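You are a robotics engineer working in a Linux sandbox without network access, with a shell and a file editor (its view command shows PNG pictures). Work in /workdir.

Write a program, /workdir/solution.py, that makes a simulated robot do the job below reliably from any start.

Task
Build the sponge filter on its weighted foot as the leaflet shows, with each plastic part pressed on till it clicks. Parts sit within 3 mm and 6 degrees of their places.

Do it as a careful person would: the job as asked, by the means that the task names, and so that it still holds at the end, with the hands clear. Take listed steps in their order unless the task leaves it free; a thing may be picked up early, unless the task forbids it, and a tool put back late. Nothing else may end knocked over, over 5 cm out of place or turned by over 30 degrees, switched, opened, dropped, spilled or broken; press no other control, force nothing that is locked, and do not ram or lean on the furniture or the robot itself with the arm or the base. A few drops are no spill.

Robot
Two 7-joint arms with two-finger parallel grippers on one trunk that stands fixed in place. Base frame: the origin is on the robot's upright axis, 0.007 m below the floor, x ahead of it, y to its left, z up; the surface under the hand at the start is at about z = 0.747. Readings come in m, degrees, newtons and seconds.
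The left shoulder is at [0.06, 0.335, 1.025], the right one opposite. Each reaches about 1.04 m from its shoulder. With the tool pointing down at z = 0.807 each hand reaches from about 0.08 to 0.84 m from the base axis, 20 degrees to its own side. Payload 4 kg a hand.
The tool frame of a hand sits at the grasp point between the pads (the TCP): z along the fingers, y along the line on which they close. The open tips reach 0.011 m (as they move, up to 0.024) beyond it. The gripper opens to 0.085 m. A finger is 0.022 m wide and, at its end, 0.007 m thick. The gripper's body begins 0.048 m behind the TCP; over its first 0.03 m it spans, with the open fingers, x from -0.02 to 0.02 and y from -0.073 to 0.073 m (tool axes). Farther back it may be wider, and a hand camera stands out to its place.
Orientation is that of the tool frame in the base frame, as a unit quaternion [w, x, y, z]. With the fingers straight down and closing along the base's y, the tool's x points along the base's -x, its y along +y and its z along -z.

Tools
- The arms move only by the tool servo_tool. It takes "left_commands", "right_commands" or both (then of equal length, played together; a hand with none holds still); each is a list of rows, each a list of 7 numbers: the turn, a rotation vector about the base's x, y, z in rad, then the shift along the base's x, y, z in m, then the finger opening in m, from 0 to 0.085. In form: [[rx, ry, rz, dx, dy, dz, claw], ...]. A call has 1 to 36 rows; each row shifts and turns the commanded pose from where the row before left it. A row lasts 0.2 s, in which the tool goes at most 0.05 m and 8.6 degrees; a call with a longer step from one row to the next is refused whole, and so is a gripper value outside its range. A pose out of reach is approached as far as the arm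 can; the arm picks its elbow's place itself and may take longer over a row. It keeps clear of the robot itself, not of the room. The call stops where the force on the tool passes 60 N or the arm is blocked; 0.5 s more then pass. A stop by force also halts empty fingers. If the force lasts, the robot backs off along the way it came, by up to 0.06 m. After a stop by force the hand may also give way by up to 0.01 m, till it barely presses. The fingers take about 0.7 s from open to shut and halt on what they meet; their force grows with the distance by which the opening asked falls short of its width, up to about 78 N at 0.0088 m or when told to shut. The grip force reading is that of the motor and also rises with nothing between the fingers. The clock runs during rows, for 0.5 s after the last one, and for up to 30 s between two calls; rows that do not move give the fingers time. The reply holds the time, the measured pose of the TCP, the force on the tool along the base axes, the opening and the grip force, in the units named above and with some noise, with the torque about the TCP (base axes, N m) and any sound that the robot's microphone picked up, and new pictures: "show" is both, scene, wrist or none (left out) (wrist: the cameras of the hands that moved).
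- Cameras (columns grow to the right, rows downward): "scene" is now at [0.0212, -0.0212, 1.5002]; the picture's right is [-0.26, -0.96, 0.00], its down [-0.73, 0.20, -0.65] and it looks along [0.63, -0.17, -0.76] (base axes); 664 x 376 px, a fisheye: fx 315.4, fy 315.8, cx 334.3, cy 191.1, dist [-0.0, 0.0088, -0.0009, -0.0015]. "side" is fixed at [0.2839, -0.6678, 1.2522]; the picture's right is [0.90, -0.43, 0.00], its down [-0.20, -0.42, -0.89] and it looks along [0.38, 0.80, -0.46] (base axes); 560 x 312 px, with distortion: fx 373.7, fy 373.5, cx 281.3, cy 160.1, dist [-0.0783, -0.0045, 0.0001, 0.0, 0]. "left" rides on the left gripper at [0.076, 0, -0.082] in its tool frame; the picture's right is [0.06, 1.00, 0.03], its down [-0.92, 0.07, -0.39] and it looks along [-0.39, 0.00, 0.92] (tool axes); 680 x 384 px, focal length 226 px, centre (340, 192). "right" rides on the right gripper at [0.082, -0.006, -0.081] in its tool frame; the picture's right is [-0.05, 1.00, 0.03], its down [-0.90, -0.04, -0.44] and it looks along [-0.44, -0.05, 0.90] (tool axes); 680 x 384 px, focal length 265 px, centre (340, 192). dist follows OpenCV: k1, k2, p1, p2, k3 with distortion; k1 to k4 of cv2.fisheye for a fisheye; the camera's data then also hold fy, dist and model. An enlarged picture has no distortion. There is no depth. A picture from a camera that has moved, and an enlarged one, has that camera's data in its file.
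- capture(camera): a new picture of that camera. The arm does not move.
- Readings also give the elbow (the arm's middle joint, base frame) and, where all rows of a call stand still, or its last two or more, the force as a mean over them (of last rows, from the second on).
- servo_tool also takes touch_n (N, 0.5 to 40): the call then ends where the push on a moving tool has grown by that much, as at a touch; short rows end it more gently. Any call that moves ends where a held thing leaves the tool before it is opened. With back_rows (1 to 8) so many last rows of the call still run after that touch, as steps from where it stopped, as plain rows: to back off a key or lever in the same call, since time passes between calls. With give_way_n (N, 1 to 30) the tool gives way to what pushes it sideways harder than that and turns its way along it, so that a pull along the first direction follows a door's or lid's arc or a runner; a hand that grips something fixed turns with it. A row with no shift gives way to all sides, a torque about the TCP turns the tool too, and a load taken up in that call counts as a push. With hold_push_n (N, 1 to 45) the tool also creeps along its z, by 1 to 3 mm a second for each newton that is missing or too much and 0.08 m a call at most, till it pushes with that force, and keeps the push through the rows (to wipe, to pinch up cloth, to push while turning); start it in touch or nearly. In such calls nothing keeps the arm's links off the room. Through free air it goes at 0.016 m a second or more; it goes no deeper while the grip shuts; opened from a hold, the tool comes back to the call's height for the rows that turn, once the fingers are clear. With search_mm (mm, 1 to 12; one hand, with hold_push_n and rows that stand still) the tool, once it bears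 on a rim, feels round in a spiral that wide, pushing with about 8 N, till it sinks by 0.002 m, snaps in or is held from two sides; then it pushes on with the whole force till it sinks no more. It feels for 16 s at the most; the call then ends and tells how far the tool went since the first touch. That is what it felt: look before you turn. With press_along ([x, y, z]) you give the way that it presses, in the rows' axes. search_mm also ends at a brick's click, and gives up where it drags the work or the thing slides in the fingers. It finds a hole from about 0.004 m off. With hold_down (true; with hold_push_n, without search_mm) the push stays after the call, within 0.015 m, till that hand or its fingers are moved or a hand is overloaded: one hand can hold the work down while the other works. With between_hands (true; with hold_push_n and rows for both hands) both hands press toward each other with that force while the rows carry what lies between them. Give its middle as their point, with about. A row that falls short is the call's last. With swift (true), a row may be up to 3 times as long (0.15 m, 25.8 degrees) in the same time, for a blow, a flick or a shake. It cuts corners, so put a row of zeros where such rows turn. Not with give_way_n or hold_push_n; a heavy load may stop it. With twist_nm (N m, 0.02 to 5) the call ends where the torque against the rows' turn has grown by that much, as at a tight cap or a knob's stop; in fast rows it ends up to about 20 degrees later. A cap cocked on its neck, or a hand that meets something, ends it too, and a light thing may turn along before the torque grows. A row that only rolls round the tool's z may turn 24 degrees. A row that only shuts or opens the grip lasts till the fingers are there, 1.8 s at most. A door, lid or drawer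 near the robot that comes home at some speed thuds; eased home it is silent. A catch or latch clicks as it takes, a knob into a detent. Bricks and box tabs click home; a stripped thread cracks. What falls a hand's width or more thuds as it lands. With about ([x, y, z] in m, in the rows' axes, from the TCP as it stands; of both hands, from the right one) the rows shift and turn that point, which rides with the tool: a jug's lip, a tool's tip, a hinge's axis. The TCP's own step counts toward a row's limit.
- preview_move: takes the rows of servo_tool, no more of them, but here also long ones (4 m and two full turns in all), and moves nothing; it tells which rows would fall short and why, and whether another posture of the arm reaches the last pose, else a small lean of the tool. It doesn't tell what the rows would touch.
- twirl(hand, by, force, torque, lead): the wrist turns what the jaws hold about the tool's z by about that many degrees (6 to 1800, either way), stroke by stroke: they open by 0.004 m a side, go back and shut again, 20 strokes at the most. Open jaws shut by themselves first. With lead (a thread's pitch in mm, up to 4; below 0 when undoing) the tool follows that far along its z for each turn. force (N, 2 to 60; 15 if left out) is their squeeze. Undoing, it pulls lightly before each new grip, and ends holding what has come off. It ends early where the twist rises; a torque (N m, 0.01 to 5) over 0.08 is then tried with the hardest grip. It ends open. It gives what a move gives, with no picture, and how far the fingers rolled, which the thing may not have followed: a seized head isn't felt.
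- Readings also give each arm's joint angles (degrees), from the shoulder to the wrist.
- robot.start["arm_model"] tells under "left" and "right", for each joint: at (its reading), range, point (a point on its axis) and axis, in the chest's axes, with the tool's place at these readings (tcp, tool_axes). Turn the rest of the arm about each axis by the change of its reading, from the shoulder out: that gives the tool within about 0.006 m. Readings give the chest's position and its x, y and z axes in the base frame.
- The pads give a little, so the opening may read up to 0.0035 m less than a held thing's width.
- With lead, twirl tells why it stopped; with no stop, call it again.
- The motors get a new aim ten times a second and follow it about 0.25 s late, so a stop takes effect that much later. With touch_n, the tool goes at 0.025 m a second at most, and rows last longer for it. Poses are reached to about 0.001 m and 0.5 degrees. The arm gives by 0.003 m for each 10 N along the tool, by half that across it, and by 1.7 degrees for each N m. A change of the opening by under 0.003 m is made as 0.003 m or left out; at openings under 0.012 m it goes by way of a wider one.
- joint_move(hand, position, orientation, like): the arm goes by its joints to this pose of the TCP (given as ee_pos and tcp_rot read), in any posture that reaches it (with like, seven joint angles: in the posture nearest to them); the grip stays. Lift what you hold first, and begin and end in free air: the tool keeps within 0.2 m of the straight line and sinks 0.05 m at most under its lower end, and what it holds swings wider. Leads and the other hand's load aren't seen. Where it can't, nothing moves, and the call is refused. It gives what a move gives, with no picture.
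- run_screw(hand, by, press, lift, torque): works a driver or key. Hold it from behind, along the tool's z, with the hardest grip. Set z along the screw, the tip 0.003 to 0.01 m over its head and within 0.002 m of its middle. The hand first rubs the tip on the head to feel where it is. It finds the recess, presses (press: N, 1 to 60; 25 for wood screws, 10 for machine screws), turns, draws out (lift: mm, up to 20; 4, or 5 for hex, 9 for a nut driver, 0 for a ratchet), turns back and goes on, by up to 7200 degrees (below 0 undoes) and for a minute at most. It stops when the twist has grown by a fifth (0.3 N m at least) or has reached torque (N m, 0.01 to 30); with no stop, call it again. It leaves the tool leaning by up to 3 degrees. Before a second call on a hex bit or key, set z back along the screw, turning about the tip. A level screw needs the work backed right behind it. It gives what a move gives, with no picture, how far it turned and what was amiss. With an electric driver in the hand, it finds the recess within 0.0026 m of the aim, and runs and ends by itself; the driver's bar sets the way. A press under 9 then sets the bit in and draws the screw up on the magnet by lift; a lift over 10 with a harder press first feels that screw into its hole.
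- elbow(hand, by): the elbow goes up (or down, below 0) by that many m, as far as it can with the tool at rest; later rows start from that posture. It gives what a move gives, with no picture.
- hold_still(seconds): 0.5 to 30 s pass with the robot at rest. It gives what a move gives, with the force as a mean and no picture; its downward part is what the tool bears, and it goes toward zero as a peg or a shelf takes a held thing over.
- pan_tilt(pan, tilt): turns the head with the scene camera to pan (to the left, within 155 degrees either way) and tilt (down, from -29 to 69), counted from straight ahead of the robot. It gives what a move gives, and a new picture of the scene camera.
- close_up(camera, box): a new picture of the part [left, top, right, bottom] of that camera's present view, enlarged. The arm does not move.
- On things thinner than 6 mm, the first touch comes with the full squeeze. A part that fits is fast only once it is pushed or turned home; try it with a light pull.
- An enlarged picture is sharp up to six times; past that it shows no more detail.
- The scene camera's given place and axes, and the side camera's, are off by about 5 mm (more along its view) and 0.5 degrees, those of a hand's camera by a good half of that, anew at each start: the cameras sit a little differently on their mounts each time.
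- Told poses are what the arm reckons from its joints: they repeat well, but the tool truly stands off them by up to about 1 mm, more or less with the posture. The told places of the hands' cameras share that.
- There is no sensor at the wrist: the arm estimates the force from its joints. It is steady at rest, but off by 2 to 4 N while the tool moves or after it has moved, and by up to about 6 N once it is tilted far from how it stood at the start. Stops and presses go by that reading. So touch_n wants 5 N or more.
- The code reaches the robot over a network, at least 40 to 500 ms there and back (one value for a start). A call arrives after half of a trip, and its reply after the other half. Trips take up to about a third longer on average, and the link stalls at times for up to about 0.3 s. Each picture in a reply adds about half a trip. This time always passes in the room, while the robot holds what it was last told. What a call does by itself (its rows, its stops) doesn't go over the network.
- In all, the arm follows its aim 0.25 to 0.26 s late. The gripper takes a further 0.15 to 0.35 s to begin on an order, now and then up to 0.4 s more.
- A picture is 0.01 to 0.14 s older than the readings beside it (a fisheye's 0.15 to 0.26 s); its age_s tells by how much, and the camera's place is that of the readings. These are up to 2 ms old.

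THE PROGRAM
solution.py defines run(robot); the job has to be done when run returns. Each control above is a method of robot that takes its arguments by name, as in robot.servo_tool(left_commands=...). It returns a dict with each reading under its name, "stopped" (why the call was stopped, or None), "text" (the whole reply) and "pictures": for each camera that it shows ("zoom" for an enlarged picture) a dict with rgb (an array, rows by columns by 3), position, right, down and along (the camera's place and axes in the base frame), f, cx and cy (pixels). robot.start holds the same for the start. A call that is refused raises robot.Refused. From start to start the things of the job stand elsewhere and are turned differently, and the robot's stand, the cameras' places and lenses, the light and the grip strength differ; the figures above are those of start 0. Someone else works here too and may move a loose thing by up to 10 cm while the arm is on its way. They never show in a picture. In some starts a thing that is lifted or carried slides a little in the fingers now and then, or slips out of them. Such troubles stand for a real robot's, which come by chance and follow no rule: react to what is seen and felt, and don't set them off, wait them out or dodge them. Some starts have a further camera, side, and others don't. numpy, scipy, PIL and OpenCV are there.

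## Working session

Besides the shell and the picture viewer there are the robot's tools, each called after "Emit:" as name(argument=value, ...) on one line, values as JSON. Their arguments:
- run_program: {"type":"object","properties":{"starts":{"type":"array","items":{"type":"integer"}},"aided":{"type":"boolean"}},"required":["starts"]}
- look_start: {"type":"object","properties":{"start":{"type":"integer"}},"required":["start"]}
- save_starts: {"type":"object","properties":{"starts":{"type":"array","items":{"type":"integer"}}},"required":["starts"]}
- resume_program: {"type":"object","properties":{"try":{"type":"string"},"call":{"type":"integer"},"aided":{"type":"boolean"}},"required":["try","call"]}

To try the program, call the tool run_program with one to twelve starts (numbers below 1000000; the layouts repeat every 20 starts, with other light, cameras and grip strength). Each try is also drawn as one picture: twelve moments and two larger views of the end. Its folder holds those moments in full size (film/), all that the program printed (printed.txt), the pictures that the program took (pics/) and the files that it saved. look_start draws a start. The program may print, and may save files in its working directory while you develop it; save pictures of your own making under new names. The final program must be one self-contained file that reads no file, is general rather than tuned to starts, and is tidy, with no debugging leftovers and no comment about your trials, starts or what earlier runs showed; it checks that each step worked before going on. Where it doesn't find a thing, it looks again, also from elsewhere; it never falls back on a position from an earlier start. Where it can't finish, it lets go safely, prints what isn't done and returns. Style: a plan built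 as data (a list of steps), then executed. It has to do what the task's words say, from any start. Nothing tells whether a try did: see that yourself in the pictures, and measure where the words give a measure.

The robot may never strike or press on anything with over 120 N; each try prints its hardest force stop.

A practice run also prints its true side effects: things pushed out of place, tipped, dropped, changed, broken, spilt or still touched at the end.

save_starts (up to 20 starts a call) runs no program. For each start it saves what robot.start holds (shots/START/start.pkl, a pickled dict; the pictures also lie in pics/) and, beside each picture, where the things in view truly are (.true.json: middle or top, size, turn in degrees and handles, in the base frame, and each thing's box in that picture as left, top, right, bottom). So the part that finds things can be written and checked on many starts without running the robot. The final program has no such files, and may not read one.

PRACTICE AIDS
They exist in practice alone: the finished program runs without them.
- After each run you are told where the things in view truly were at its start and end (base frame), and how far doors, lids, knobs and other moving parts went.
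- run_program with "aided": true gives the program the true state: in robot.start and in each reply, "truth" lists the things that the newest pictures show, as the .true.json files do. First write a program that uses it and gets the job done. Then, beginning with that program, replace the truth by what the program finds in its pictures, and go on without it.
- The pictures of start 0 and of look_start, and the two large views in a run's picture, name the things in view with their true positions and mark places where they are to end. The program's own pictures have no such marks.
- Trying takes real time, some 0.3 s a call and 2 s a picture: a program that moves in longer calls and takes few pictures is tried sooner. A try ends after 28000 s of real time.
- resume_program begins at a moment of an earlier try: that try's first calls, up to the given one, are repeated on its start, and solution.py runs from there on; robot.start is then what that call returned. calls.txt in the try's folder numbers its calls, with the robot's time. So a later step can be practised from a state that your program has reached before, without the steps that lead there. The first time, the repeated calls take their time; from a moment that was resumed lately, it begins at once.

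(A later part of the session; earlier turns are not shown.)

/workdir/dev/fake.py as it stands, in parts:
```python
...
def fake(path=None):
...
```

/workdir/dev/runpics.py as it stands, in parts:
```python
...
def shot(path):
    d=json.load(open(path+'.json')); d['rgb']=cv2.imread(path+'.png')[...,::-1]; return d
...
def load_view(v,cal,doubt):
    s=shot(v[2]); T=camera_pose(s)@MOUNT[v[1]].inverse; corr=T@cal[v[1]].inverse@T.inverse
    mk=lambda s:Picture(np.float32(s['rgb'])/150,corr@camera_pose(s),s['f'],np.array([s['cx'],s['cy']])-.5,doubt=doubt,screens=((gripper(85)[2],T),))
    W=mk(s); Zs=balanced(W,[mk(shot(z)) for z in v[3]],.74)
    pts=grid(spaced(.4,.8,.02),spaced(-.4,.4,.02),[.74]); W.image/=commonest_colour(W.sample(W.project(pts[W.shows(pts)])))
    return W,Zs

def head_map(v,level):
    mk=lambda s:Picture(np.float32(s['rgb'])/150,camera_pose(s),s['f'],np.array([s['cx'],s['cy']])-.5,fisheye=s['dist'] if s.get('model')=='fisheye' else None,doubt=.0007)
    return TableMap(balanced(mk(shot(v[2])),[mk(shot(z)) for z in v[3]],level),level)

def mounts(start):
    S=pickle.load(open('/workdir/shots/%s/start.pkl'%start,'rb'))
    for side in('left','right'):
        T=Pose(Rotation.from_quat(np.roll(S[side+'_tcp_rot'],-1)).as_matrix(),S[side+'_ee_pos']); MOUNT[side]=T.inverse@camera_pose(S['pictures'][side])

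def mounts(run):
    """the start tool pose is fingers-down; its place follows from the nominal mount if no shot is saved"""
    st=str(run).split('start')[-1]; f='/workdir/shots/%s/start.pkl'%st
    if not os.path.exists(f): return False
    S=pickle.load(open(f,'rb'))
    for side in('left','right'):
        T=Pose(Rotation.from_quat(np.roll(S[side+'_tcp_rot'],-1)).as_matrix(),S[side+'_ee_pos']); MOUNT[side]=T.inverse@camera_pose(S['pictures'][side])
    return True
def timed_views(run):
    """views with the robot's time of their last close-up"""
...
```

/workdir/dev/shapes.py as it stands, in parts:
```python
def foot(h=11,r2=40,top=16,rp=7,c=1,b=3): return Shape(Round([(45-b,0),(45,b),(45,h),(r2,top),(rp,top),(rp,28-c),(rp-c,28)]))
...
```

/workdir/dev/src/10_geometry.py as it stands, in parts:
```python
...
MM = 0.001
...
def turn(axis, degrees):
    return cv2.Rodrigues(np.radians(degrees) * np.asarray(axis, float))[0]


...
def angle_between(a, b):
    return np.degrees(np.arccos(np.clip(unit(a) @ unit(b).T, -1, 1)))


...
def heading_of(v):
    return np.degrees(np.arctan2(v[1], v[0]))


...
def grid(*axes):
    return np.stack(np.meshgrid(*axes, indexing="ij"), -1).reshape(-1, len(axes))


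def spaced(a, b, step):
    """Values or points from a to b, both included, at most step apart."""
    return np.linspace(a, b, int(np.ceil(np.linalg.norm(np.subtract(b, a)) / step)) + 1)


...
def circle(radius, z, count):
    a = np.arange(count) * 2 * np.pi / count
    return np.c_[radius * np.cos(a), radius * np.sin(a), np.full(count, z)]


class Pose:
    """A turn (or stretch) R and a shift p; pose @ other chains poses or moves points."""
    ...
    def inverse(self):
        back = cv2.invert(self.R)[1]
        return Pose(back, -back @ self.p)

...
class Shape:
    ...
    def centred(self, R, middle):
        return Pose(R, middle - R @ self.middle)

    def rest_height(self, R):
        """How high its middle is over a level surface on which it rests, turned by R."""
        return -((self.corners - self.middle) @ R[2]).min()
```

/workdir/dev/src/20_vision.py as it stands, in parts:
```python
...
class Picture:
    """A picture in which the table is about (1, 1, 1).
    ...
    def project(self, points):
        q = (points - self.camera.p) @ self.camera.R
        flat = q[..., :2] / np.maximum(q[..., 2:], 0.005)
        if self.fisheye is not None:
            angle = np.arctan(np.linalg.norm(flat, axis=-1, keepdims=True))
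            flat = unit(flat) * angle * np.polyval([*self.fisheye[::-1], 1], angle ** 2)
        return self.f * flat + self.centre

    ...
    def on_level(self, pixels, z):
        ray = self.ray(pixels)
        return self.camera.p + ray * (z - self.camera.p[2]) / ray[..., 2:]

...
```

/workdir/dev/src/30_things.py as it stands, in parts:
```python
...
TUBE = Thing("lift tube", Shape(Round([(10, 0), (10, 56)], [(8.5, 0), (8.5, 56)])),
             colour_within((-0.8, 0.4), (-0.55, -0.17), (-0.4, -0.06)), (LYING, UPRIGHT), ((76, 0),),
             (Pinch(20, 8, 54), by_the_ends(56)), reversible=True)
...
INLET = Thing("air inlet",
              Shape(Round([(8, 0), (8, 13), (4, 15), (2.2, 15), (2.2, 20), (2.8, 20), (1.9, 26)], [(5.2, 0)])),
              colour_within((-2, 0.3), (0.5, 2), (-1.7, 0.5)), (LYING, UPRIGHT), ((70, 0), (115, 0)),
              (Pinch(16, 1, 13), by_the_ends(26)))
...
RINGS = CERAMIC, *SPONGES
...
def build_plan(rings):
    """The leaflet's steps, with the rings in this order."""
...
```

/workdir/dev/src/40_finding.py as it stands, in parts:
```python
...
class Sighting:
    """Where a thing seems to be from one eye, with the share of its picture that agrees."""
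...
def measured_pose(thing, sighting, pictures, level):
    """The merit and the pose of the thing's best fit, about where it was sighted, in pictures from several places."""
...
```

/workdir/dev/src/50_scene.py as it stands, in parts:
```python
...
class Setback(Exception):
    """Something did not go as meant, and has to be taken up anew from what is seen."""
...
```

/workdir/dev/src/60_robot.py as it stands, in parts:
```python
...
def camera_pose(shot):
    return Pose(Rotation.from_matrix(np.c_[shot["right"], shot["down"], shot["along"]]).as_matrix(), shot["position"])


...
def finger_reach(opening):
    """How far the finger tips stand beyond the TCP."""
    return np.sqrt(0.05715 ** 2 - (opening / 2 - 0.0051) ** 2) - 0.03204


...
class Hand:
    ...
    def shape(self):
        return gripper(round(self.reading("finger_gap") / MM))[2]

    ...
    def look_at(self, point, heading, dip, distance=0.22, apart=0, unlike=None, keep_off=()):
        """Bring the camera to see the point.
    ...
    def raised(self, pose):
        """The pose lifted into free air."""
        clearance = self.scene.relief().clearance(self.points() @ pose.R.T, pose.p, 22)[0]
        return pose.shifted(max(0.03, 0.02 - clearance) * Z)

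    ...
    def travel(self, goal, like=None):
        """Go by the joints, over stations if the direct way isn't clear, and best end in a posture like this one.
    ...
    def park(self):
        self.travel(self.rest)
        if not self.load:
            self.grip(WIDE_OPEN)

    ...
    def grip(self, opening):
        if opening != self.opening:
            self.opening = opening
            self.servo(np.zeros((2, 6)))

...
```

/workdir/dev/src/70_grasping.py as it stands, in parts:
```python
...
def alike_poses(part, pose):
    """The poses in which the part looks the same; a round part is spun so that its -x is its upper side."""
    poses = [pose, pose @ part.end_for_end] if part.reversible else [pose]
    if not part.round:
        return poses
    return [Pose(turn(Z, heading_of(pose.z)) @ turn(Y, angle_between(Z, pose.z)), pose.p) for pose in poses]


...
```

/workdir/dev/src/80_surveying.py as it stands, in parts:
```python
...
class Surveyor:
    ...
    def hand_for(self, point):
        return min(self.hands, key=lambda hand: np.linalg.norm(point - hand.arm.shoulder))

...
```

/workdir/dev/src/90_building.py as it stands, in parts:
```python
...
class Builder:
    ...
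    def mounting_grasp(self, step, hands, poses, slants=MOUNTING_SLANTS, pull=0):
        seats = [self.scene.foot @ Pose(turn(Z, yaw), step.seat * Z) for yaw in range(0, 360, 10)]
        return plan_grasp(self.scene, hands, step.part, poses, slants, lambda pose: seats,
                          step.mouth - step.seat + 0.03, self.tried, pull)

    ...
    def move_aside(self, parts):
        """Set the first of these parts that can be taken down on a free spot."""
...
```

```bash
cd /workdir && cat dev/src/30_things.py; sed -n 135,236p dev/src/40_finding.py; cat dev/dv.py
```

```text
# ---------------------------------------------------------------- the things of the job and the plan

@dataclass
class Pinch:
    """A hold for the pads: across this width, anywhere from low to high on the frame's z (all in mm)."""

    width: float
    low: float
    high: float
    azimuths: range = range(0, 360, 15)
    frame: Pose = Pose()


def by_the_ends(length):
    return Pinch(length, -4, 4, range(0, 360, 180), Pose(np.c_[-Y, Z, -X], Z * length * MM / 2))


@dataclass(eq=False)
class Thing:
    """Rests are the (tilt, spin) in which it can lie on a level; leans are those that an edge or a fall may add.

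    Squeeze is by how much the opening asked falls short of its width when it is carried. Circles are the radii (mm)
    by which it can be told from above where its colour doesn't stand out.
    """

    name: str
    shape: Shape
    colour: object
    rests: tuple
    leans: tuple = ()
    pinches: tuple = ()
    squeeze: float = 7 * MM
    circles: tuple = ()
    round: bool = True
    reversible: bool = False
    soft: bool = False

    def turns(self, tilt, spin, step=12):
        if self.round:
            step /= max(np.sin(np.radians(tilt)), 1e-3)
        circuit = 180 if self.reversible and tilt % 90 == 0 else 360
        return [turn(Z, yaw) @ turn(Y, tilt) @ turn(Z, spin) for yaw in np.arange(0, circuit, step)]

    @property
    def end_for_end(self):
        return Pose().turned(turn(X, 180), self.shape.middle)

    def forms(self, across, squash):
        """How it may look when squashed in this direction by this share of its width: a soft thing goes oval."""
        ovals = [Pose(np.eye(3) - share * squash * np.outer(across, across)) for share in (1, 0.5) if self.soft]
        return [*(replace(self, shape=Shape(*self.shape.pieces_at(oval))) for oval in ovals), self]


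def ring(name, height, colour, **traits):
    shape = Shape(Round([(28.5, 0), (28.5, height)], [(13, 0), (13, height)]))
    return Thing(name, shape, colour, (UPRIGHT, LYING), ((15, 0),), (Pinch(57, 1, height - 1), by_the_ends(height)),
                 circles=(28.5, 13), reversible=True, **traits)


UPRIGHT, LYING, UPSIDE_DOWN = (0, 0), (90, 0), (180, 0)
DARK = colour_within((-3, -0.7), (-0.14, 0.14), (-0.1, 0.22))
GREEN = colour_within((-2, -0.2), (-1.3, -0.25), (-0.9, -0.1))

FOOT = Thing("weighted foot", Shape(Round([(42, 0), (45, 3), (45, 11), (40, 16), (7, 16), (7, 27), (6, 28)])),
             colour_within((-3, -0.35), (-0.14, 0.1), (-0.02, 0.22)), (UPRIGHT,), circles=(44,))
CORE = Thing("slotted core", Shape(Round([(10.8, 0), (10.8, 99.2), (10, 100)], [(8, 0), (8, 100)])),
             GREEN, (UPRIGHT, LYING), pinches=(Pinch(21.6, 45, 98),))
CERAMIC = ring("ceramic ring", 20, colour_within((-0.3, 0.6), (0.02, 0.13), (-0.26, -0.09)))
COARSE = ring("coarse sponge", 36, colour_within((-2, 0), (-1.5, -0.4), (0.5, 1.2)), squeeze=2.9 * MM, soft=True)
FINE = ring("fine sponge", 28, DARK, squeeze=2.9 * MM, soft=True)
STONE = Thing("air stone", Shape(Round([(5, 0), (6, 1), (6, 29), (5, 30)])),
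              colour_within((-1.2, 0.4), (-0.7, -0.28), (0.16, 0.56)), (UPRIGHT, LYING), ((72, 0),),
              (Pinch(12, 8, 29), by_the_ends(30)), reversible=True)
CAP = Thing("sponge cap",
            Shape(Round([(23, 0), (23, 4), (15, 4), (15, 29), (12, 32), (7.5, 32), (7.5, 41), (6.5, 42)], [(5.5, 42)])),
            GREEN, (UPRIGHT, (108, 0)), ((15, 0), (88, 0), (128, 0), UPSIDE_DOWN), (Pinch(30, 6, 29),),
            squeeze=11 * MM, soft=True)
TUBE = Thing("lift tube", Shape(Round([(10, 0), (10, 56)], [(8.5, 0), (8.5, 56)])),
             colour_within((-0.8, 0.4), (-0.55, -0.17), (-0.4, -0.06)), (LYING, UPRIGHT), ((76, 0),),
             (Pinch(20, 8, 54), by_the_ends(56)), reversible=True)
SPOUT = Thing("outlet spout",
              Shape(Round([(13.5, 0), (13.5, 29.4), (11, 32), (4, 32), (4, 39), (3, 40)], [(11.5, 0)]),
                    Round([(7.75, 5), (7.75, 28.1)], [(5.75, 28.1)], Pose(turn(Y, 90), 20 * MM * Z))),
              DARK, ((90, 79), (90, -79), UPRIGHT),
              ((110, 80), (110, -80), (130, 75), (130, -75), (70, 80), (70, -80), (90, 180), (40, 0), (150, 0)),
              (Pinch(41.6, 14, 26, range(90, 360, 180), Pose(p=7.3 * MM * X)), Pinch(27, 1, 28), by_the_ends(40)),
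              round=False)
INLET = Thing("air inlet",
              Shape(Round([(8, 0), (8, 13), (4, 15), (2.2, 15), (2.2, 20), (2.8, 20), (1.9, 26)], [(5.2, 0)])),
              colour_within((-2, 0.3), (0.5, 2), (-1.7, 0.5)), (LYING, UPRIGHT), ((70, 0), (115, 0)),
              (Pinch(16, 1, 13), by_the_ends(26)))
SPONGES = COARSE, FINE
RINGS = CERAMIC, *SPONGES
PARTS = FOOT, COARSE, FINE, CERAMIC, CORE, CAP, SPOUT, TUBE, STONE, INLET

BOARD_HEIGHT = 9 * MM
BOARDS = tuple(Thing("board", Shape(Block((-80, -105, 0), (80, 105, 9)), grain=3 * MM),
                     colour_within((-1, -0.15), (0.13, 0.33), (-0.55, -0.1)), (UPRIGHT,), round=False, reversible=True)
               for _ in range(2))
PEGS = Shape(*(Round([(6.5, 9), (6.5, 17)], pose=Pose(p=(x, 0.073, 0))) for x in (-0.04, 0.04)))

LEAFLET = Shape(Block((-210, 0, 0), (210, 3, 300)), grain=5 * MM)
LEAFLET_LEAN = 28
PANELS = np.array([(x, 0, z) for z in (225, 138, 51) for x in (-150, -50, 50, 150)]) * MM
RING_PANELS = 3, 4, 5


@dataclass
class Step:
    """A part goes on from above: its lower end meets the filter at the mouth and is home at the seat.

    Both are heights over the foot's underside.
    """

    part: Thing
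    mouth: float
    seat: float
    clicks: bool


def build_plan(rings):
    """The leaflet's steps, with the rings in this order."""
    ring_seats = 16 * MM + np.cumsum([0] + [part.shape.height for part in rings])
    return [
        Step(CORE, 28 * MM, 16 * MM, clicks=True),
        *(Step(part, 116 * MM, seat, clicks=False) for part, seat in zip(rings, ring_seats)),
        Step(STONE, 116 * MM, 98 * MM, clicks=False),
        Step(CAP, 128 * MM, 101 * MM, clicks=True),
        Step(TUBE, 143 * MM, 133 * MM, clicks=True),
        Step(SPOUT, 189 * MM, 179 * MM, clicks=True),
        Step(INLET, 219 * MM, 211 * MM, clicks=True),
    ]
CHANCE, LIKELY, SURE, CLEAR, CERTAIN = 0.25, 0.3, 0.4, 0.52, 0.64
ON_THE_LEVEL = {"shift": np.array([0.02, 0.02, 0.0001]), "swing": np.array([0.03, 0.03, 10])}


def best_poses(hits, count):
    return [pose for _, pose in sorted(hits, key=first, reverse=True)[:count]]


def best_fit(thing, guesses, pictures, **doubts):
    """Refine each of these poses: the merit and the pose of the fit that accounts for the most edges beyond chance."""
    span = max(2 * MM, thing.shape.reach / 20)
    fits = [refine([Fit(thing.shape, pose, **doubts)], pictures, span)[0] for pose in guesses]
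    best = max(fits, key=lambda fit: (merit(thing, fit, pictures) - CHANCE) * fit.extent)
    return merit(thing, best, pictures), best.pose


def measured_pose(thing, sighting, pictures, level):
    """The merit and the pose of the thing's best fit, about where it was sighted, in pictures from several places."""
    slack, starts, step, doubts = (0.018, 0.018, 0.012), [0], 12, {}
    if thing in BOARDS:
        slack, step, doubts = (0.02, 0.02, 0), 3, ON_THE_LEVEL
    elif thing is FOOT:
        slack, starts = (0.008, 0.008, 0.008), offsets_within((0.03, 0.03, 0.015), 0.015)
    offsets = offsets_within(slack, max(thing.shape.reach / 28, 0.8 * MM))
    best = -1, None
    for rests in (thing.rests, thing.leans):
        if rests and best[0] < 0.65:
            hits = []
            for turns in (thing.turns(*rest, step) for rest in rests):
                middle = sighting.middle_when(thing, turns[0], level)
                for start in starts:
                    hits += search(thing.shape, pictures, middle + start, turns, offsets, thing.colour)[:2]
            best = max(best, best_fit(thing, best_poses(hits, 5), pictures, **doubts), key=first)
    before = -1
    while before + 0.02 < best[0] < 0.75:
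        before, best = best[0], best_fit(thing, nudged(thing, best[1], pictures), pictures, **doubts)
    return best[0], core_right_way_up(best[1], pictures) if thing is CORE else best[1]


def nudged(thing, pose, pictures):
    """Poses round this one, above all in the ways that the first two pictures hardly tell apart."""
    middle, step = pose @ thing.shape.middle, max(thing.shape.reach / 20, MM)
    yield from map(pose.shifted, offsets_within((1, 1, 0), 1) * step)
    if thing not in BOARDS:
        a, b = (unit(middle - picture.camera.p) for picture in pictures[:2])
        for angle, depth in grid((-12, -6, 0, 6, 12), (-2, 0, 2)):
            yield pose.turned(turn(unit(np.cross(a, b)), angle), middle).shifted(depth * step * unit(a + b))
        if not thing.round:
            yield from (pose @ Pose(turn(Z, spin)) for spin in range(20, 360, 20))


def core_right_way_up(pose, pictures):
    """The core's slots come nearer to its lower end than to its upper one."""
    def slots_near_lower_end(pose):
        points = pose @ np.vstack([circle(10.8 * MM, z * MM, 90) for z in (14, 16, 18)])
        return sum(np.abs(np.diff(picture.sample(picture.project(points))[:, 1]))
                   @ picture.behind((CORE.shape, pose)).shows(points)[1:] for picture in pictures)

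    if pose.z[2] > 0.9:
        return pose
    return max(pose, pose @ CORE.end_for_end, key=slots_near_lower_end)


def find_pegs(board, pictures):
    """The pose of the pair of pegs at one end of the board, or None if it has none."""
    fits = [refine([Fit(PEGS, board @ Pose(turn(Z, angle)), 2 * MM, 0.5)], pictures)[0] for angle in (0, 180)]
    best = max(fits, key=attrgetter("support"))
    return best.pose if best.support > 0.28 else None


def find_leaflet(picture, places):
    """The rough pose of the leaflet, known by its dark first and last drawings, at one of these places; or None."""
    light = replace(picture, image=blurred(tones(picture.image)[..., 0], 4 * MM * picture.scale(places.mean(0))))
    ink = (PANELS[[0, -1], None] + offsets_within((0.025, 0, 0), 0.025) - 0.01 * Z).reshape(-1, 3)
    paper = (PANELS[1:-1, None] + grid((-0.034, 0.034), [0], (-0.015, 0.008))).reshape(-1, 3)
    hits = []
    for yaw in range(-126, -53, 3):
        R = turn(Z, yaw) @ turn(X, -LEAFLET_LEAN)
        dark, white = (light.sample(picture.project(places[:, None] + probes @ R.T)) for probes in (ink, paper))
        scores = white.mean(1) - 2 * white.std(1) - dark.mean(1) - dark.std(1)
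        hits.append((scores.max(), Pose(R, places[scores.argmax()])))
    score, pose = max(hits, key=first)
    return pose if score > 0.4 else None


def fitted_leaflet(picture, rough):
    turns = [turn(Z, yaw) @ rough.R for yaw in range(-12, 13)]
    hits = search(LEAFLET, [picture], rough @ LEAFLET.middle, turns, offsets_within((0.03, 0.03, 0), 2 * MM),
                  pixel=2.5 * MM)
    return refine([Fit(LEAFLET, hits[0][1], **ON_THE_LEVEL)], [picture], 4 * MM)[0].pose


def read_ring_order(picture, leaflet):
    """The rings in the order of the panels that bring them in, each drawn in the middle of its panel."""
    drawn = {CERAMIC: (-0.5, 0.1, -0.2), COARSE: (-1.1, -0.8, 0.6), FINE: (-1.4, 0, 0)}

    def tone(panel, aside):
        patch = PANELS[panel - 1] + aside * X + offsets_within((0.01, 0, 0.006), 2 * MM)
        return np.median(tones(picture.sample(picture.project(leaflet @ patch))), 0)

    seen = np.array([tone(panel, 0) - tone(panel, -0.036) for panel in RING_PANELS])
    return min(itertools.permutations(RINGS), key=lambda order: ((seen - [drawn[part] for part in order]) ** 2).sum())
import sys,glob,pickle,time; sys.path.insert(0,'/workdir/dev')
for f in sorted(glob.glob('/workdir/dev/src/*.py')): exec(compile(open(f).read(),f,'exec'))
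from data import *; from mont import mont
np.set_printoptions(precision=2,suppress=True,linewidth=200)
def pic(p,fix=None,white=None):
    cam=Pose(Rotation.from_matrix(np.c_[p['right'],p['down'],p['along']]).as_matrix(),p['position'])
    if fix is not None:
        T=Pose(p['tcp'][1],p['tcp'][0]); cam=T@fix@T.inverse@cam
    return Picture((p['rgb']/(150. if white is None else white)).astype('f'),cam,p['f'],np.array((p['cx']-.5,p['cy']-.5)),fisheye=p.get('dist') if p.get('model')=='fisheye' else None)
def draw(P,items,k=2,half=None,step=None,gain=150,gam=0.7):
    im=cv2.resize((255*np.clip(P.image*gain/255,0,1)**gam).astype('uint8')[...,::-1],None,fx=k,fy=k,interpolation=cv2.INTER_CUBIC if k>=1 else cv2.INTER_AREA)
    for s,pose in items:
        _,px,_=P.outline(s,pose,step or 5/k/P.scale(pose@s.middle))
        for u in px: cv2.circle(im,tuple(np.round(((u+.5)*k-.5)*16).astype(int)),10,(255,0,255),-1,cv2.LINE_AA,4)
    if half:
        s,pose=items[0]; c=P.project(pose@s.middle)*k
        im=cv2.getRectSubPix(im,(2*half,2*half),tuple(map(float,c)))
    return im
import os
if os.path.exists('/workdir/v/a.png'): os.remove('/workdir/v/a.png')

NAMES={'weighted filter foot':FOOT,**{p.name:p for p in PARTS[1:]}}
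def balanced(F,Ps,level):
    pts=grid(spaced(.4,.8,.02),spaced(-.5,.4,.02),[level]); pts=pts[F.shows(pts)]
    F=replace(F,image=F.image/commonest_colour(F.sample(F.project(pts))))
    for P in Ps:
        uv=grid(np.arange(10,P.size[0]-10,12),np.arange(10,P.size[1]-10,12))
        P.image*=np.median(F.sample(F.project(P.camera.p+P.ray(uv)))/(P.sample(uv)+1e-3),0)
    return Ps
```

```bash
cd /workdir && cat > dev/e29.py <<'E'
exec(open('/workdir/dev/runpics.py').read())
for run,part,groups in (('runs/066_start371',TUBE,((1082.1,1092.8,1119.3,1123.6),(1151.4,1162.0,1186.7,1190.8))),('runs/066_start372',INLET,((1350.5,1361.0,1378.3,1382.0),))):
    mounts(run)
    V,ts,_=timed_views(run); cal={'left':Pose(),'right':Pose()}
    level={'1':.741,'2':.746}[run[-1]]
    for g in groups:
        vs=[V[np.argmin(abs(ts-t))] for t in g]
        Ps=[load_view(v,cal,3*MM)[1][0] for v in vs]
        P=Ps[0]; pt=P.on_level(P.centre*0+P.size/2,level+.015)
        sure,pose=measured_pose(part,Sighting(1,part.shape.centred(np.eye(3),pt),P.camera.p),Ps[:3],level)
        T=camera_pose(shot(vs[3][2]))@MOUNT[vs[3][1]].inverse
        inT=T.inverse@pose
        print(run,'%.2f'%sure,'middle',pose@part.shape.middle*1000,'tilt %.0f'%angle_between(Z,pose.z),'tool',T.p*1000,'z',T.z,'\n   ends in tool',inT.p*1000,inT@(part.shape.height*Z)*1000,'tip at',finger_reach(part.pinches[0].width*MM)*1000)
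E
OMP_NUM_THREADS=1 python3 dev/e29.py; grep -h "GRASP lift tube\|GRASP air inlet" runs/057_*/log.txt runs/048_*/log.txt | cut -c8-130 | sort -k6,6n | awk 'NR%3==0'
```

```text
runs/066_start371 0.62 middle [ 764.4 -202.2  754.5] tilt 90 tool [ 758.8 -206.7  777.3] z [ 0.2  0.1 -1. ] 
   ends in tool [-24.7  -1.6  18.5] [30.3 -1.4 28.9] tip at 24.899551280283198
runs/066_start371 0.58 middle [ 768.3 -196.1  753. ] tilt 90 tool [ 751.8 -205.   777.6] z [ 0.1  0.1 -1. ] 
   ends in tool [12.  -0.2 23.3] [-43.6  -0.2  30. ] tip at 24.899551280283198
runs/066_start372 0.60 middle [ 776.5 -278.3  758.8] tilt 90 tool [ 773.3 -278.9  776.3] z [ 0.2 -0.  -1. ] 
   ends in tool [-12.8  -1.1  15.6] [12.8 -0.9 19.9] tip at 25.036374271672162
 GRASP lift tube right cost 2.0 w 20/34 in tool [-16.   -0.   16.9] pick tilt 0 roll 0 place tilt 90 hd 60 0.6s 67
 GRASP lift tube right cost 2.1 w 20/34 in tool [-16.   -0.   16.9] pick tilt 0 roll 0 place tilt 90 hd 50 0.5s 68
 GRASP lift tube right cost 2.1 w 20/34 in tool [-46.   -0.   16.9] pick tilt 0 roll 0 place tilt 90 hd 50 0.4s 64
 GRASP lift tube right cost 2.2 w 20/34 in tool [-28.   -0.   16.9] pick tilt 0 roll 0 place tilt 90 hd 50 0.5s 66
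 GRASP lift tube right cost 2.8 w 20/34 in tool [-23.6   0.   13.7] pick tilt 10 roll 0 place tilt 100 hd 50 0.4s 64
 GRASP air inlet right cost 4.6 w 16/30 in tool [-13.  -0.  18.] pick tilt 0 roll 0 place tilt 90 hd 50 0.2s 105
 GRASP air inlet right cost 4.6 w 16/30 in tool [-13.  -0.  18.] pick tilt 0 roll 0 place tilt 90 hd 50 0.3s 85
 GRASP air inlet right cost 4.7 w 16/30 in tool [-13.  -0.  18.] pick tilt 0 roll 0 place tilt 90 hd 50 0.2s 112
 GRASP air inlet right cost 4.7 w 16/30 in tool [-13.  -0.  18.] pick tilt 0 roll 0 place tilt 90 hd 50 0.3s 84
 GRASP air inlet right cost 4.9 w 16/30 in tool [-13.  -0.  18.] pick tilt 0 roll 0 place tilt 90 hd 50 0.4s 117
 GRASP air inlet right cost 5.1 w 16/30 in tool [-13.  -0.  18.] pick tilt 0 roll 0 place tilt 90 hd 60 0.3s 108
 GRASP lift tube right cost 5.7 w 20/34 in tool [-8.5 -0.  31.4] pick tilt 45 roll 0 place tilt 45 hd 60 0.5s 66
 GRASP lift tube right cost 5.9 w 20/34 in tool [-22.9  -0.   37. ] pick tilt 35 roll 0 place tilt 55 hd 60 0.3s 64
 GRASP air inlet right cost 6.0 w 16/30 in tool [-12.8   0.   17.8] pick tilt 10 roll 0 place tilt 100 hd 50 0.2s 83
 GRASP lift tube right cost 6.6 w 20/34 in tool [-24.    0.   20.9] pick tilt 15 roll 15 place tilt 90 hd 45 0.4s 68
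 GRASP lift tube right cost 7.1 w 20/34 in tool [-54.1  -0.   32.4] pick tilt 15 roll 0 place tilt 75 hd 50 0.4s 67
 GRASP air inlet right cost 7.4 w 26/40 in tool [ 0.  13.  17.6] pick tilt 0 roll -0 place tilt 0 hd 45 0.4s 110
 GRASP lift tube left cost 7.8 w 20/34 in tool [-35.7   0.   -3.1] pick tilt 70 roll 0 place tilt 110 hd -45 4.0s 89
 GRASP lift tube right cost 8.1 w 20/34 in tool [-33.8   0.   -2.4] pick tilt 70 roll -0 place tilt 110 hd 45 3.6s 87
 GRASP lift tube left cost 9.7 w 20/34 in tool [-29.    0.    2.1] pick tilt 75 roll -0 place tilt 105 hd -45 3.9s 85
 GRASP lift tube right cost 10.4 w 20/34 in tool [-23.2   0.    6.7] pick tilt 75 roll -0 place tilt 105 hd 45 4.0s 90
```

```bash
cd /workdir
cat > dev/e30.py <<'E'
exec(open('/workdir/dev/runpics.py').read())
rows=[]
for run,pt in (('runs/066_start372',(.247,-.217,.755)),('runs/066_start371',(1.073,-.249,.751))):
    V,ts,cal=timed_views(run)
    S=[(v,t) for v,t in zip(V,ts) if v[1]=='scene' and t>(1395 if '372' in run else 1203)]
    print([t for v,t in S][:4])
    v=S[0][0]; s=shot(v[2]); P=Picture(np.float32(s['rgb'])/150,camera_pose(s),s['f'],np.array([s['cx'],s['cy']])-.5,fisheye=s['dist'])
    im=cv2.imread(v[2]+'.png'); c=P.project(np.array(pt)); print(c)
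    crop=cv2.resize(cv2.getRectSubPix(im,(100,75),tuple(map(float,c))),(500,376),interpolation=cv2.INTER_CUBIC)
    for x in (.2,.3,.4,1.,1.1):
        for u in P.project(grid([x],spaced(-.9,.9,.1),[.746])): cv2.circle(im,tuple(int(k) for k in u),1,(255,0,255),-1)
    rows.append(np.hstack([im,crop]))
    M=head_map(v,.746); ch=(255*np.clip(M.chart.image*.6,0,1)**.7).astype('uint8')[...,::-1]
    rows.append(cv2.resize(ch,(582,300)))
cv2.imwrite('/tmp/a.png',np.vstack([rows[0],rows[2],np.hstack([rows[1],rows[3]])]))
E
OMP_NUM_THREADS=1 python3 dev/e30.py
```

```text
[np.float64(1430.3), np.float64(1461.3), np.float64(1921.9), np.float64(1966.4)]
[413.9 320.9]
[np.float64(1250.2), np.float64(1317.2), np.float64(1384.8), np.float64(1452.2)]
[379.4 128.5]
```

View /tmp/a.png

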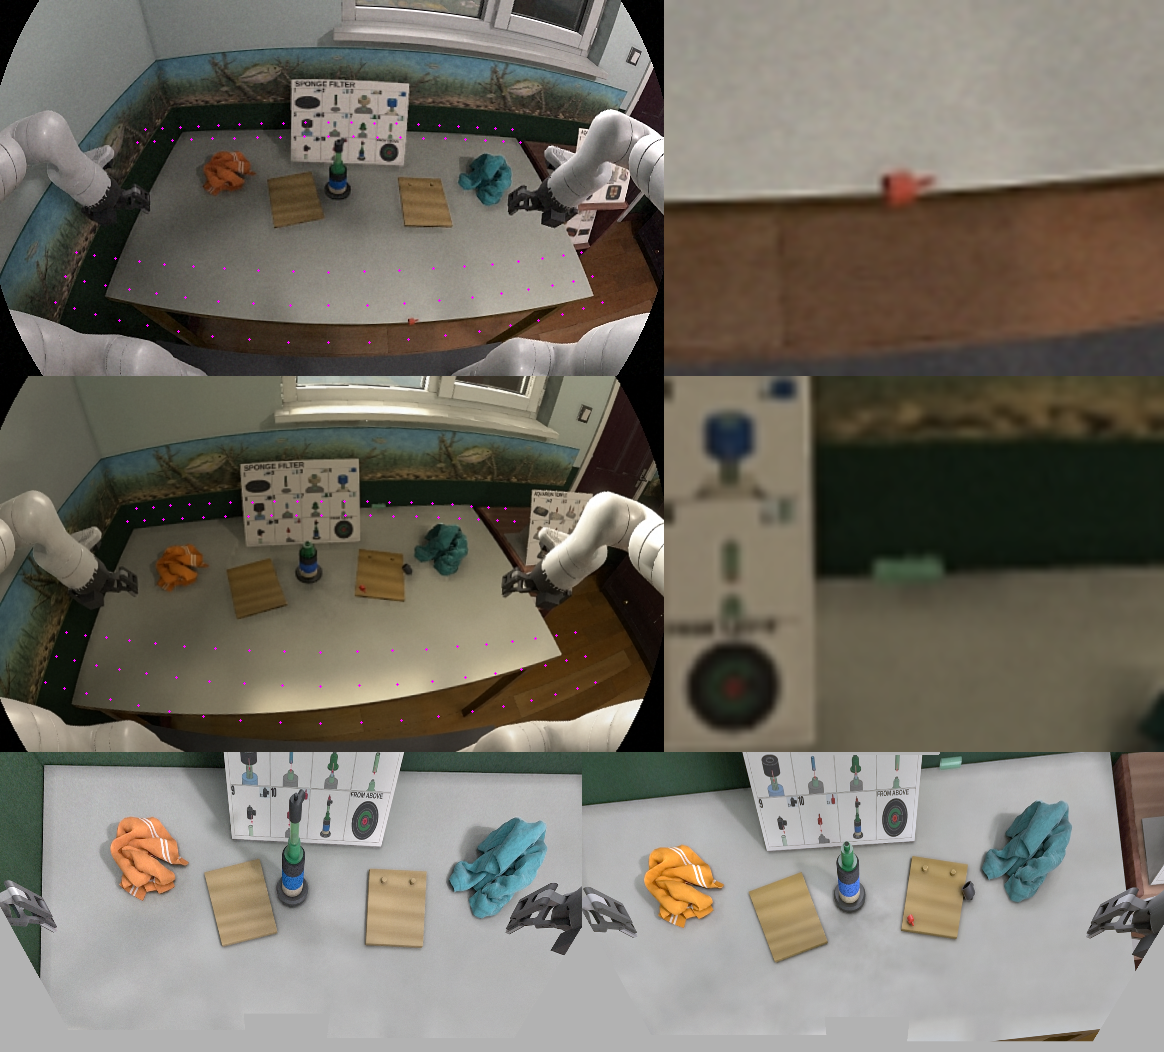

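```bash
cd /workdir && for r in 040_start53 043_start57 057_start339 034_start25 034_start36 048_start73; do echo "== $r"; grep -B6 -A16 "SETBACK.*not in the fingers" runs/$r/log.txt | grep -v " map \|follow\|pegs\|measured board" | cut -c1-125 | grep -B7 -A30 "SETBACK" | grep -v "^--" | awk '/SETBACK/{s=1} (!s || !/ jm /){print}' | head -12; done
```

```text
== 040_start53
1054.9  again 0.76 [ 0.2 -0.1 -0.2] err[2.3 0.2 0.6] tilt 89.6/90 d065
1060.6  check gap 19.1 of 20.0 asked 13.0 F 25
1064.3    jm right [ 657. -339.  841.] [ -5.  37.  -4. 111.  23.  -4. -23.] 
1066.3    ! joint_move stopped (right hand): the held thing left the tool; the comm heard None
1066.3    jm right [ 622. -178.  967.] [ -0.  31.  -0. 130.  39. -51. -15.] OFF 32
1066.3  check gap 12.8 of 20.0 asked 13.0 F 0
1066.3 SETBACK the lift tube is not in the fingers
1087.0  INSPECT NONE 0.26 sup [33.] d [  1.1 -30.9  20.1] [-59.8  23.1 127.6] rel [-18.  -18.1 135.9] TRUE[  -1. -195.    9.]
1129.0  measured lift tube 0.76 err[-0.   1.1  0.8] tilt 0.2/180 0.5s d068
== 043_start57
1140.4  again 0.73 [-0.2  0.2  0.1] err[-2.1 -6.8 -0.5] tilt 90.5/90 d077
1144.6  check gap 41.2 of 41.6 asked 34.6 F 42
1147.6    jm right [ 616. -196.  851.] [  4.  35.  -9. 116.   5.  -5. -10.] 
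1149.8    ! joint_move stopped (right hand): the held thing left the tool; the comm heard thud, thud
1149.8    jm right [585. -59. 988.] [ 12.  28. -10. 131.  16. -46.  -3.] OFF 15
1149.8  check gap 35.2 of 41.6 asked 34.6 F 0
1149.8 SETBACK the outlet spout is not in the fingers
1173.2  INSPECT NONE 0.20 sup [22.] d [39.9 13.   1.5] [-78.6 -64.1  79. ] rel [ 17.3  10.  153.7] TRUE[ 10. -83.  -6.] 122 f
== 057_start339
 691.8  again 0.77 [-0.2  0.3  0.1]  d045
 695.0  again 0.73 [ 0.  -0.  -0.1]  d046
 699.2  check gap 11.5 of 12.0 asked 5.0 F 52
 701.0    ! joint_move stopped (left hand): the held thing left the tool; the comma heard None
 701.0    jm left [615. -26. 946.] [ 24.  45.   0. 122.  22. -64.  -6.] OFF 34
 701.0  check gap 4.4 of 12.0 asked 5.0 F 0
 701.0 SETBACK the air stone is not in the fingers
 715.3  INSPECT NONE 0.30 sup [42.] d [-0.5  0.  -0.6] [-0.7  1.3  0. ] rel [-0.2 -2.8 90.3]  gap 4.4 67/57 94/27 d047
 757.7  measured air stone 0.76  0.6s d049
== 034_start25
1207.0  GRASP outlet spout right cost 5.5 w 42/56 in tool [-23.6  -7.3  12.7] pick tilt 13 roll -8 place tilt 100 hd 50 0.2s 
1225.2    jm right [ 593. -286.  864.] [  9.  32.  -0. 105.  19.  26.  -0.] 
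1228.0    jm right [ 685. -279.  813.] [-5. 53. -6. 69. -9. 54. 36.] 
1228.0  again 0.48 [ 0.  -0.2  0.2] err[ 3.9 -6.   1.4] tilt 89.9/90 d076
1232.8  again 0.50 [ 0.3  0.1 -0.3] err[ 4.2 -6.8  1.1] tilt 90.4/90 d077
1238.5  check gap 36.5 of 41.6 asked 36.6 F 0
1238.5 SETBACK the outlet spout is not in the fingers
1270.4  measured outlet spout 0.66 err[ 3.5 -6.4  0.7] tilt 89.7/90 3.2s d079
1270.4  GRASP outlet spout right cost 9.0 w 27/41 in tool [ 2.9  0.  15.7] pick tilt 15 roll -5 place tilt 75 hd 45 0.2s 81
1288.5  again 0.65 [ 0.1  0.2 -0.3] err[ 3.6 -6.2  0.9] tilt 90.2/90 d082
1293.3  again 0.67 [-0.1 -0.3  0.2] err[ 3.5 -6.5  1.1] tilt 90.2/90 d083
== 034_start36
 119.7    jm left [597. 306. 810.] [-27.  68.   5.  91. 102. -84. -20.] 
 119.7 SETBACK there is no room to look from
 122.4    ! joint_move stopped (right hand): the held thing left the tool; the comm heard None
 122.4  check gap 16.4 of 21.6 asked 16.6 F 0
 122.4 SETBACK the slotted core is not in the fingers
 135.4  INSPECT NONE 0.09 sup [13.] d [-1.5  0.6  0.2] [1.2 1.7 0. ] rel [-3.1 -1.7 10.6] TRUE[-61. -47. -30.] 101 foot[0.624
 164.6 SETBACK there is no room to look from
== 048_start73
 578.6    jm left [655.  38. 859.] [  1.  72.   5.  76.  86. -87. -32.] 
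 583.0    jm left [560.   7. 859.] [ 13.  68.  -9. 129.  27. -96.  15.] 
 583.0  held NONE 0.20 sup [26.] d [ 9.5  7.2 -0.8] [ 33.9 -28.5   0.5] rel [ -8.9  -9.8 125.5] TRUE[ 0.  0. 72.] 0 foot[0.65
 583.0  check gap 54.0 of 57.0 asked 54.1 F 0
 588.5 SETBACK the fine sponge is not in the fingers
 605.5  INSPECT  0.91 sup [69. 93.] d [ 0.2 -0.   0.2] [ 0.1  0.  -0.1] rel [-0.4 -0.4 71.7] TRUE[ 0.  0. 72.] 0 foot[0.65, -
 605.5 ===== air stone
```

```bash
cd /workdir && cat dev/probe.py dev/build.sh dev/L; sed -n 1,60p dev/e27.py
```

```text
"""usage: probe.py START scene.pkl FIRST_STEP_INDEX [extra.py]  -> solution.py for resume_program"""
import pickle,glob,sys,numpy as np
st=pickle.load(open('/workdir/shots/%s/start.pkl'%sys.argv[1],'rb'))
def plain(o):
    if isinstance(o,dict): return {k:plain(v) for k,v in o.items() if k!='rgb'}
    if isinstance(o,(list,tuple,np.ndarray)): return [plain(v) for v in o]
    return o.item() if hasattr(o,'item') else o
keep=plain({k:st[k] for k in st if k in ('arm_model','chest axes','chest position','pictures') or k.endswith(('ee_pos','tcp_rot'))})
sc=pickle.load(open(sys.argv[2],'rb'))[0]
s="\n\n\n".join(open(f).read().strip("\n") for f in sorted(glob.glob('/workdir/dev/src/*.py')))+"\n"
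s=s.replace("build_plan(RINGS), 0\n","build_plan(RINGS), %s\n"%sys.argv[3])
s+=open('/workdir/dev/debug.py').read()+"\nKEEP=%r\nSC=%r\n"%(keep,plain({k:sc[k] for k in('level','foot','leaflet','built')}))+'''
_bi = Builder.__init__
def _bi2(s, robot):
    now = dict(robot.start); robot.start.update(KEEP); _bi(s, robot); s.link.readings.update(now)
    for h in s.hands: h.opening = round(float(h.reading("finger_gap")), 3)
Builder.__init__ = _bi2
def _begin(s):
    sc = s.scene; sc.level, sc.foot, sc.leaflet = SC["level"], Pose(*SC["foot"]), Pose(*SC["leaflet"])
    sc.built = {PARTS[k]: Pose(*v) for k, v in SC["built"].items()}; sc.fast = [t for t in sc.built if t not in RINGS and t is not STONE]
    for h in s.hands: h.grip(WIDE_OPEN); h.calibrate()
    return RINGS
Surveyor.begin = _begin
'''
if len(sys.argv)>4: s+=open(sys.argv[4]).read()
compile(s,'s','exec'); open('/workdir/solution.py','w').write(s)
#!/bin/bash
cd /workdir
python3 - "$1" <<'P'
import glob,sys
s="\n\n\n".join(open(f).read().strip("\n") for f in sorted(glob.glob('dev/src/*.py')))+"\n"
if sys.argv[1]!='final': s+=open('dev/debug.py').read()
compile(s,'solution.py','exec'); open('solution.py','w').write(s); print(s.count("\n"),'lines')
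P
#!/bin/bash
# usage: L runnumber [grep -v pattern]
for d in /workdir/runs/$1*; do echo "#### $(basename $d)"; grep -vE "${2:- jm | pr | follow True| map | pegs 2}" $d/log.txt | sed -E 's/ +/ /g; s/\[ /[/g; s/ \]/]/g; s/foot\[.*\] 0//' | cut -c1-190; done
"""head and hand sightings of all parts on probe tiles: score of the true one (rank) | best false"""
exec(open('/workdir/dev/dv.py').read())
def pic(d,n=2): return Picture(np.float32(d['image']),Pose(*d['camera']),d['f'],d['centre'],tuple((gripper(85)[2],Pose(*p)) for p in d['screens']),d['doubt'])
def show(thing,S,T):
    t=T.get({'weighted foot':'weighted filter foot'}.get(thing.name,thing.name))
    if not t: return '?'
    return '/'.join(('*' if np.linalg.norm(level_part(s.pose@thing.shape.middle-t['centre']))<.03 else '')+('%.2f'%s.score).lstrip('0') for s in S[:4]) or '-'
for f in sorted(glob.glob('runs/*/tiles.pkl'))[int(sys.argv[1])::2]:
    D=pickle.load(open(f,'rb')); T=D['T']; sc=Scene(); sc.level=T['weighted filter foot']['centre'][2]-.0145; sc.leaflet=Pose(*D['leaflet'])
    t=time.time(); table=TableMap([pic(d) for d in D['tiles']],sc.level); S=sc.take_in(table); t=time.time()-t
    things=PARTS if len(sys.argv)>2 else [CERAMIC]
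    print(f.split('/')[1][9:],*(p.name.split()[-1][:4]+':'+show(p,sc.undisputed(p,S[p]),T) for p in things),'%.1fs'%t,end=' | hands ')
    print(*(show(CERAMIC,sc.undisputed(CERAMIC,TableMap([pic(d).behind(*sc.screens())],sc.level).sightings(CERAMIC)),T) for d in D['hands']))
```

```bash
cd /workdir && cp -r dev/src dev/src_066
grep -H "GRASP lift tube\|GRASP air inlet\|GRASP air stone" runs/065_*/log.txt runs/057_start33[0-2]/log.txt | awk '{print $1,$4,$5,$NF}'; cat dev/both
cat > dev/e31.py <<'E'
"""coverage: can a lying part be looked at and taken at awkward places? L=no look, M=mount grasp, a=aside only, -=none, r=no route"""
exec(open('/workdir/dev/fake.py').read())
def scene_for(run,name):
    n=[l.split()[-1] for l in open(run+'/log.txt') if 'GRASP '+name in l][0]
    return run+'/d%03d_scene.pkl'%int(n)
def trial(path,xy,yaw):
    r,b,part=fake(path); sc=b.scene; step=[s for s in build_plan(RINGS) if s.part is part][0]
    R=turn(Z,yaw)@turn(Y,90); pose=part.shape.centred(R,np.r_[xy,sc.level+part.shape.rest_height(R)])
    sc.measured[part]=pose; sc.sighted[part]=[Sighting(1,pose,np.array([.02,0,1.5]))]
    point=pose@part.shape.middle; out=''
    hand=b.surveyor.hand_for(point); eye=None
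    try:
        for swing,dip,apart in ((35,55,0),(-35,55,32)):
            hand.look_at(point,heading_of(point-hand.arm.shoulder)+swing*hand.outward,dip,apart=apart,unlike=eye)
            e=(hand.pose@hand.mount).p
            if eye is not None: out+='%2d'%angle_between(e-point,eye-point)
            eye=e
    except Setback: out+=' L'
    g=b.mounting_grasp(step,b.hands,alike_poses(part,pose)); k='M'
    if not g:
        got=[]
        def pick(g): got.append(g); raise Setback('x')
        b.pick=pick
        with suppress(Setback): b.move_aside([part])
        g=got and got[0]; k='a'
    if not g: return out+'-   '
    try:
        g.hand.other.park(); g.hand.grip(g.opening); g.hand.travel(g.hand.raised(g.tool))
    except Setback: k='r'
    return out+k+g.hand.side[0]+'%-2d'%g.cost
if __name__=='__main__':
    name=('lift tube','air inlet')[int(sys.argv[1])]; path=scene_for('runs/065_start404',name)
    r,b,part=fake(path); sc=b.scene; L=sc.leaflet; print(name,'foot',sc.foot.p*1000,'leaflet',L.p*1000,heading_of(L.x))
    rad=part.shape.radius; back=np.cross(Z,L.x); t=time.time()
    sets={'near.20':[((.2,y),90) for y in (-.65,-.5,-.35,-.2,0,.2,.4,.6)],'near.25':[((.25,y),80) for y in (-.65,-.5,-.35,-.2,0,.2,.4,.6)],
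      'near.32':[((.32,y),-70) for y in (-.65,-.5,-.35,-.2,0,.2,.4,.6)],
      'sides':[((x,y),10) for y in (-.8,.65) for x in (.3,.45,.6,.75)],
      'leaflet':[((L.p+s*L.x-back*(rad-.002))[:2],heading_of(L.x)) for s in (-.18,-.1,0,.1,.18)],
      'filter':[((sc.foot.p+turn(Z,a)@X*(.0455+rad))[:2],a+90) for a in range(0,360,45)]}
    for k in sys.argv[2:] or sets: print('%-8s'%k,*(trial(path,*c) for c in sets[k]),sep=' | ',flush=True)
    print('%.0fs'%(time.time()-t))
E
timeout 560 dev/both dev/e31.py
```

```text
runs/065_start403/log.txt: air stone 52
runs/065_start403/log.txt:1106.9 tube right 74
runs/065_start403/log.txt:1172.2 tube right 80
runs/065_start403/log.txt:1542.9 tube left 101
runs/065_start403/log.txt:1864.1 inlet right 122
runs/065_start404/log.txt: air stone 59
runs/065_start404/log.txt:1191.0 tube right 80
runs/065_start404/log.txt:1498.0 inlet right 100
runs/057_start330/log.txt: air stone 45
runs/057_start330/log.txt:1114.4 tube right 64
runs/057_start330/log.txt:1534.6 tube right 85
runs/057_start330/log.txt:1865.4 inlet right 103
runs/057_start331/log.txt: air stone 44
runs/057_start331/log.txt:1199.5 tube right 64
runs/057_start331/log.txt:1681.8 tube left 85
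runs/057_start331/log.txt:2011.8 inlet right 103
runs/057_start332/log.txt: air stone 45
runs/057_start332/log.txt:1166.1 tube right 64
runs/057_start332/log.txt:1530.6 inlet right 84
#!/bin/bash
s=$1; shift
OMP_NUM_THREADS=1 python3 $s 0 "$@" > /tmp/both0.txt 2>&1 &
OMP_NUM_THREADS=1 python3 $s 1 "$@" > /tmp/both1.txt 2>&1
wait; cat /tmp/both0.txt /tmp/both1.txt
lift tube foot [ 721.3 -228.1  742.8] leaflet [ 860.5 -282.8  742.8] -106.04380193684685
near.20  | 57-    | 57-    | 32-    | 43-    | 31-    | 49-    | 65-    | 56-   
near.25  | 50Mr2  | 62Mr3  | 31Ml2  | 46Ml2  | 31Mr2  | 45Mr3  | 65rr4  | 56Ml2 
near.32  | 46Mr2  | 53Mr2  | 68Ml2  | 55Ml2  | 31Ml1  | 70-    | 60-    | 51-   
sides    | 41Mr2  | 37Mr2  | 37Mr2  | 37Mr6  | 48Ml2  | 40-    | 27-    | 23-   
leaflet  | 33-    | 46-    | 32-    | 32-    | 37-   
filter   | 37-    | 37-    | 37al5  | 37al4  | 37ar4  | 37ar5  | 37ar5  | 37-   
81s
air inlet foot [ 721.5 -228.   742.8] leaflet [ 860.5 -282.8  742.8] -106.04380193684685
near.20  | 57-    | 57-    | 32-    | 43-    | 31-    | 49-    | 65-    | 56-   
near.25  | 50Mr4  | 62Mr7  | 31Ml7  | 46Ml7  | 33Mr6  | 45Mr8  | 65rr7  | 56Ml6 
near.32  | 46Mr5  | 53Mr5  | 68Ml6  | 55Ml4  | 31Ml4  | 70-    | 60-    | 51-   
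sides    | 41Mr4  | 37Mr4  | 37Mr5  | 37-    | 48Ml11 | 40-    | 27-    | 23-   
leaflet  | 41-    | 40-    | 43-    | 32-    | 37-   
filter   | 37-    | 32-    | 37al8  | 37al7  | 37ar7  | 37ar7  | 37ar8  | 37-   
64s
```

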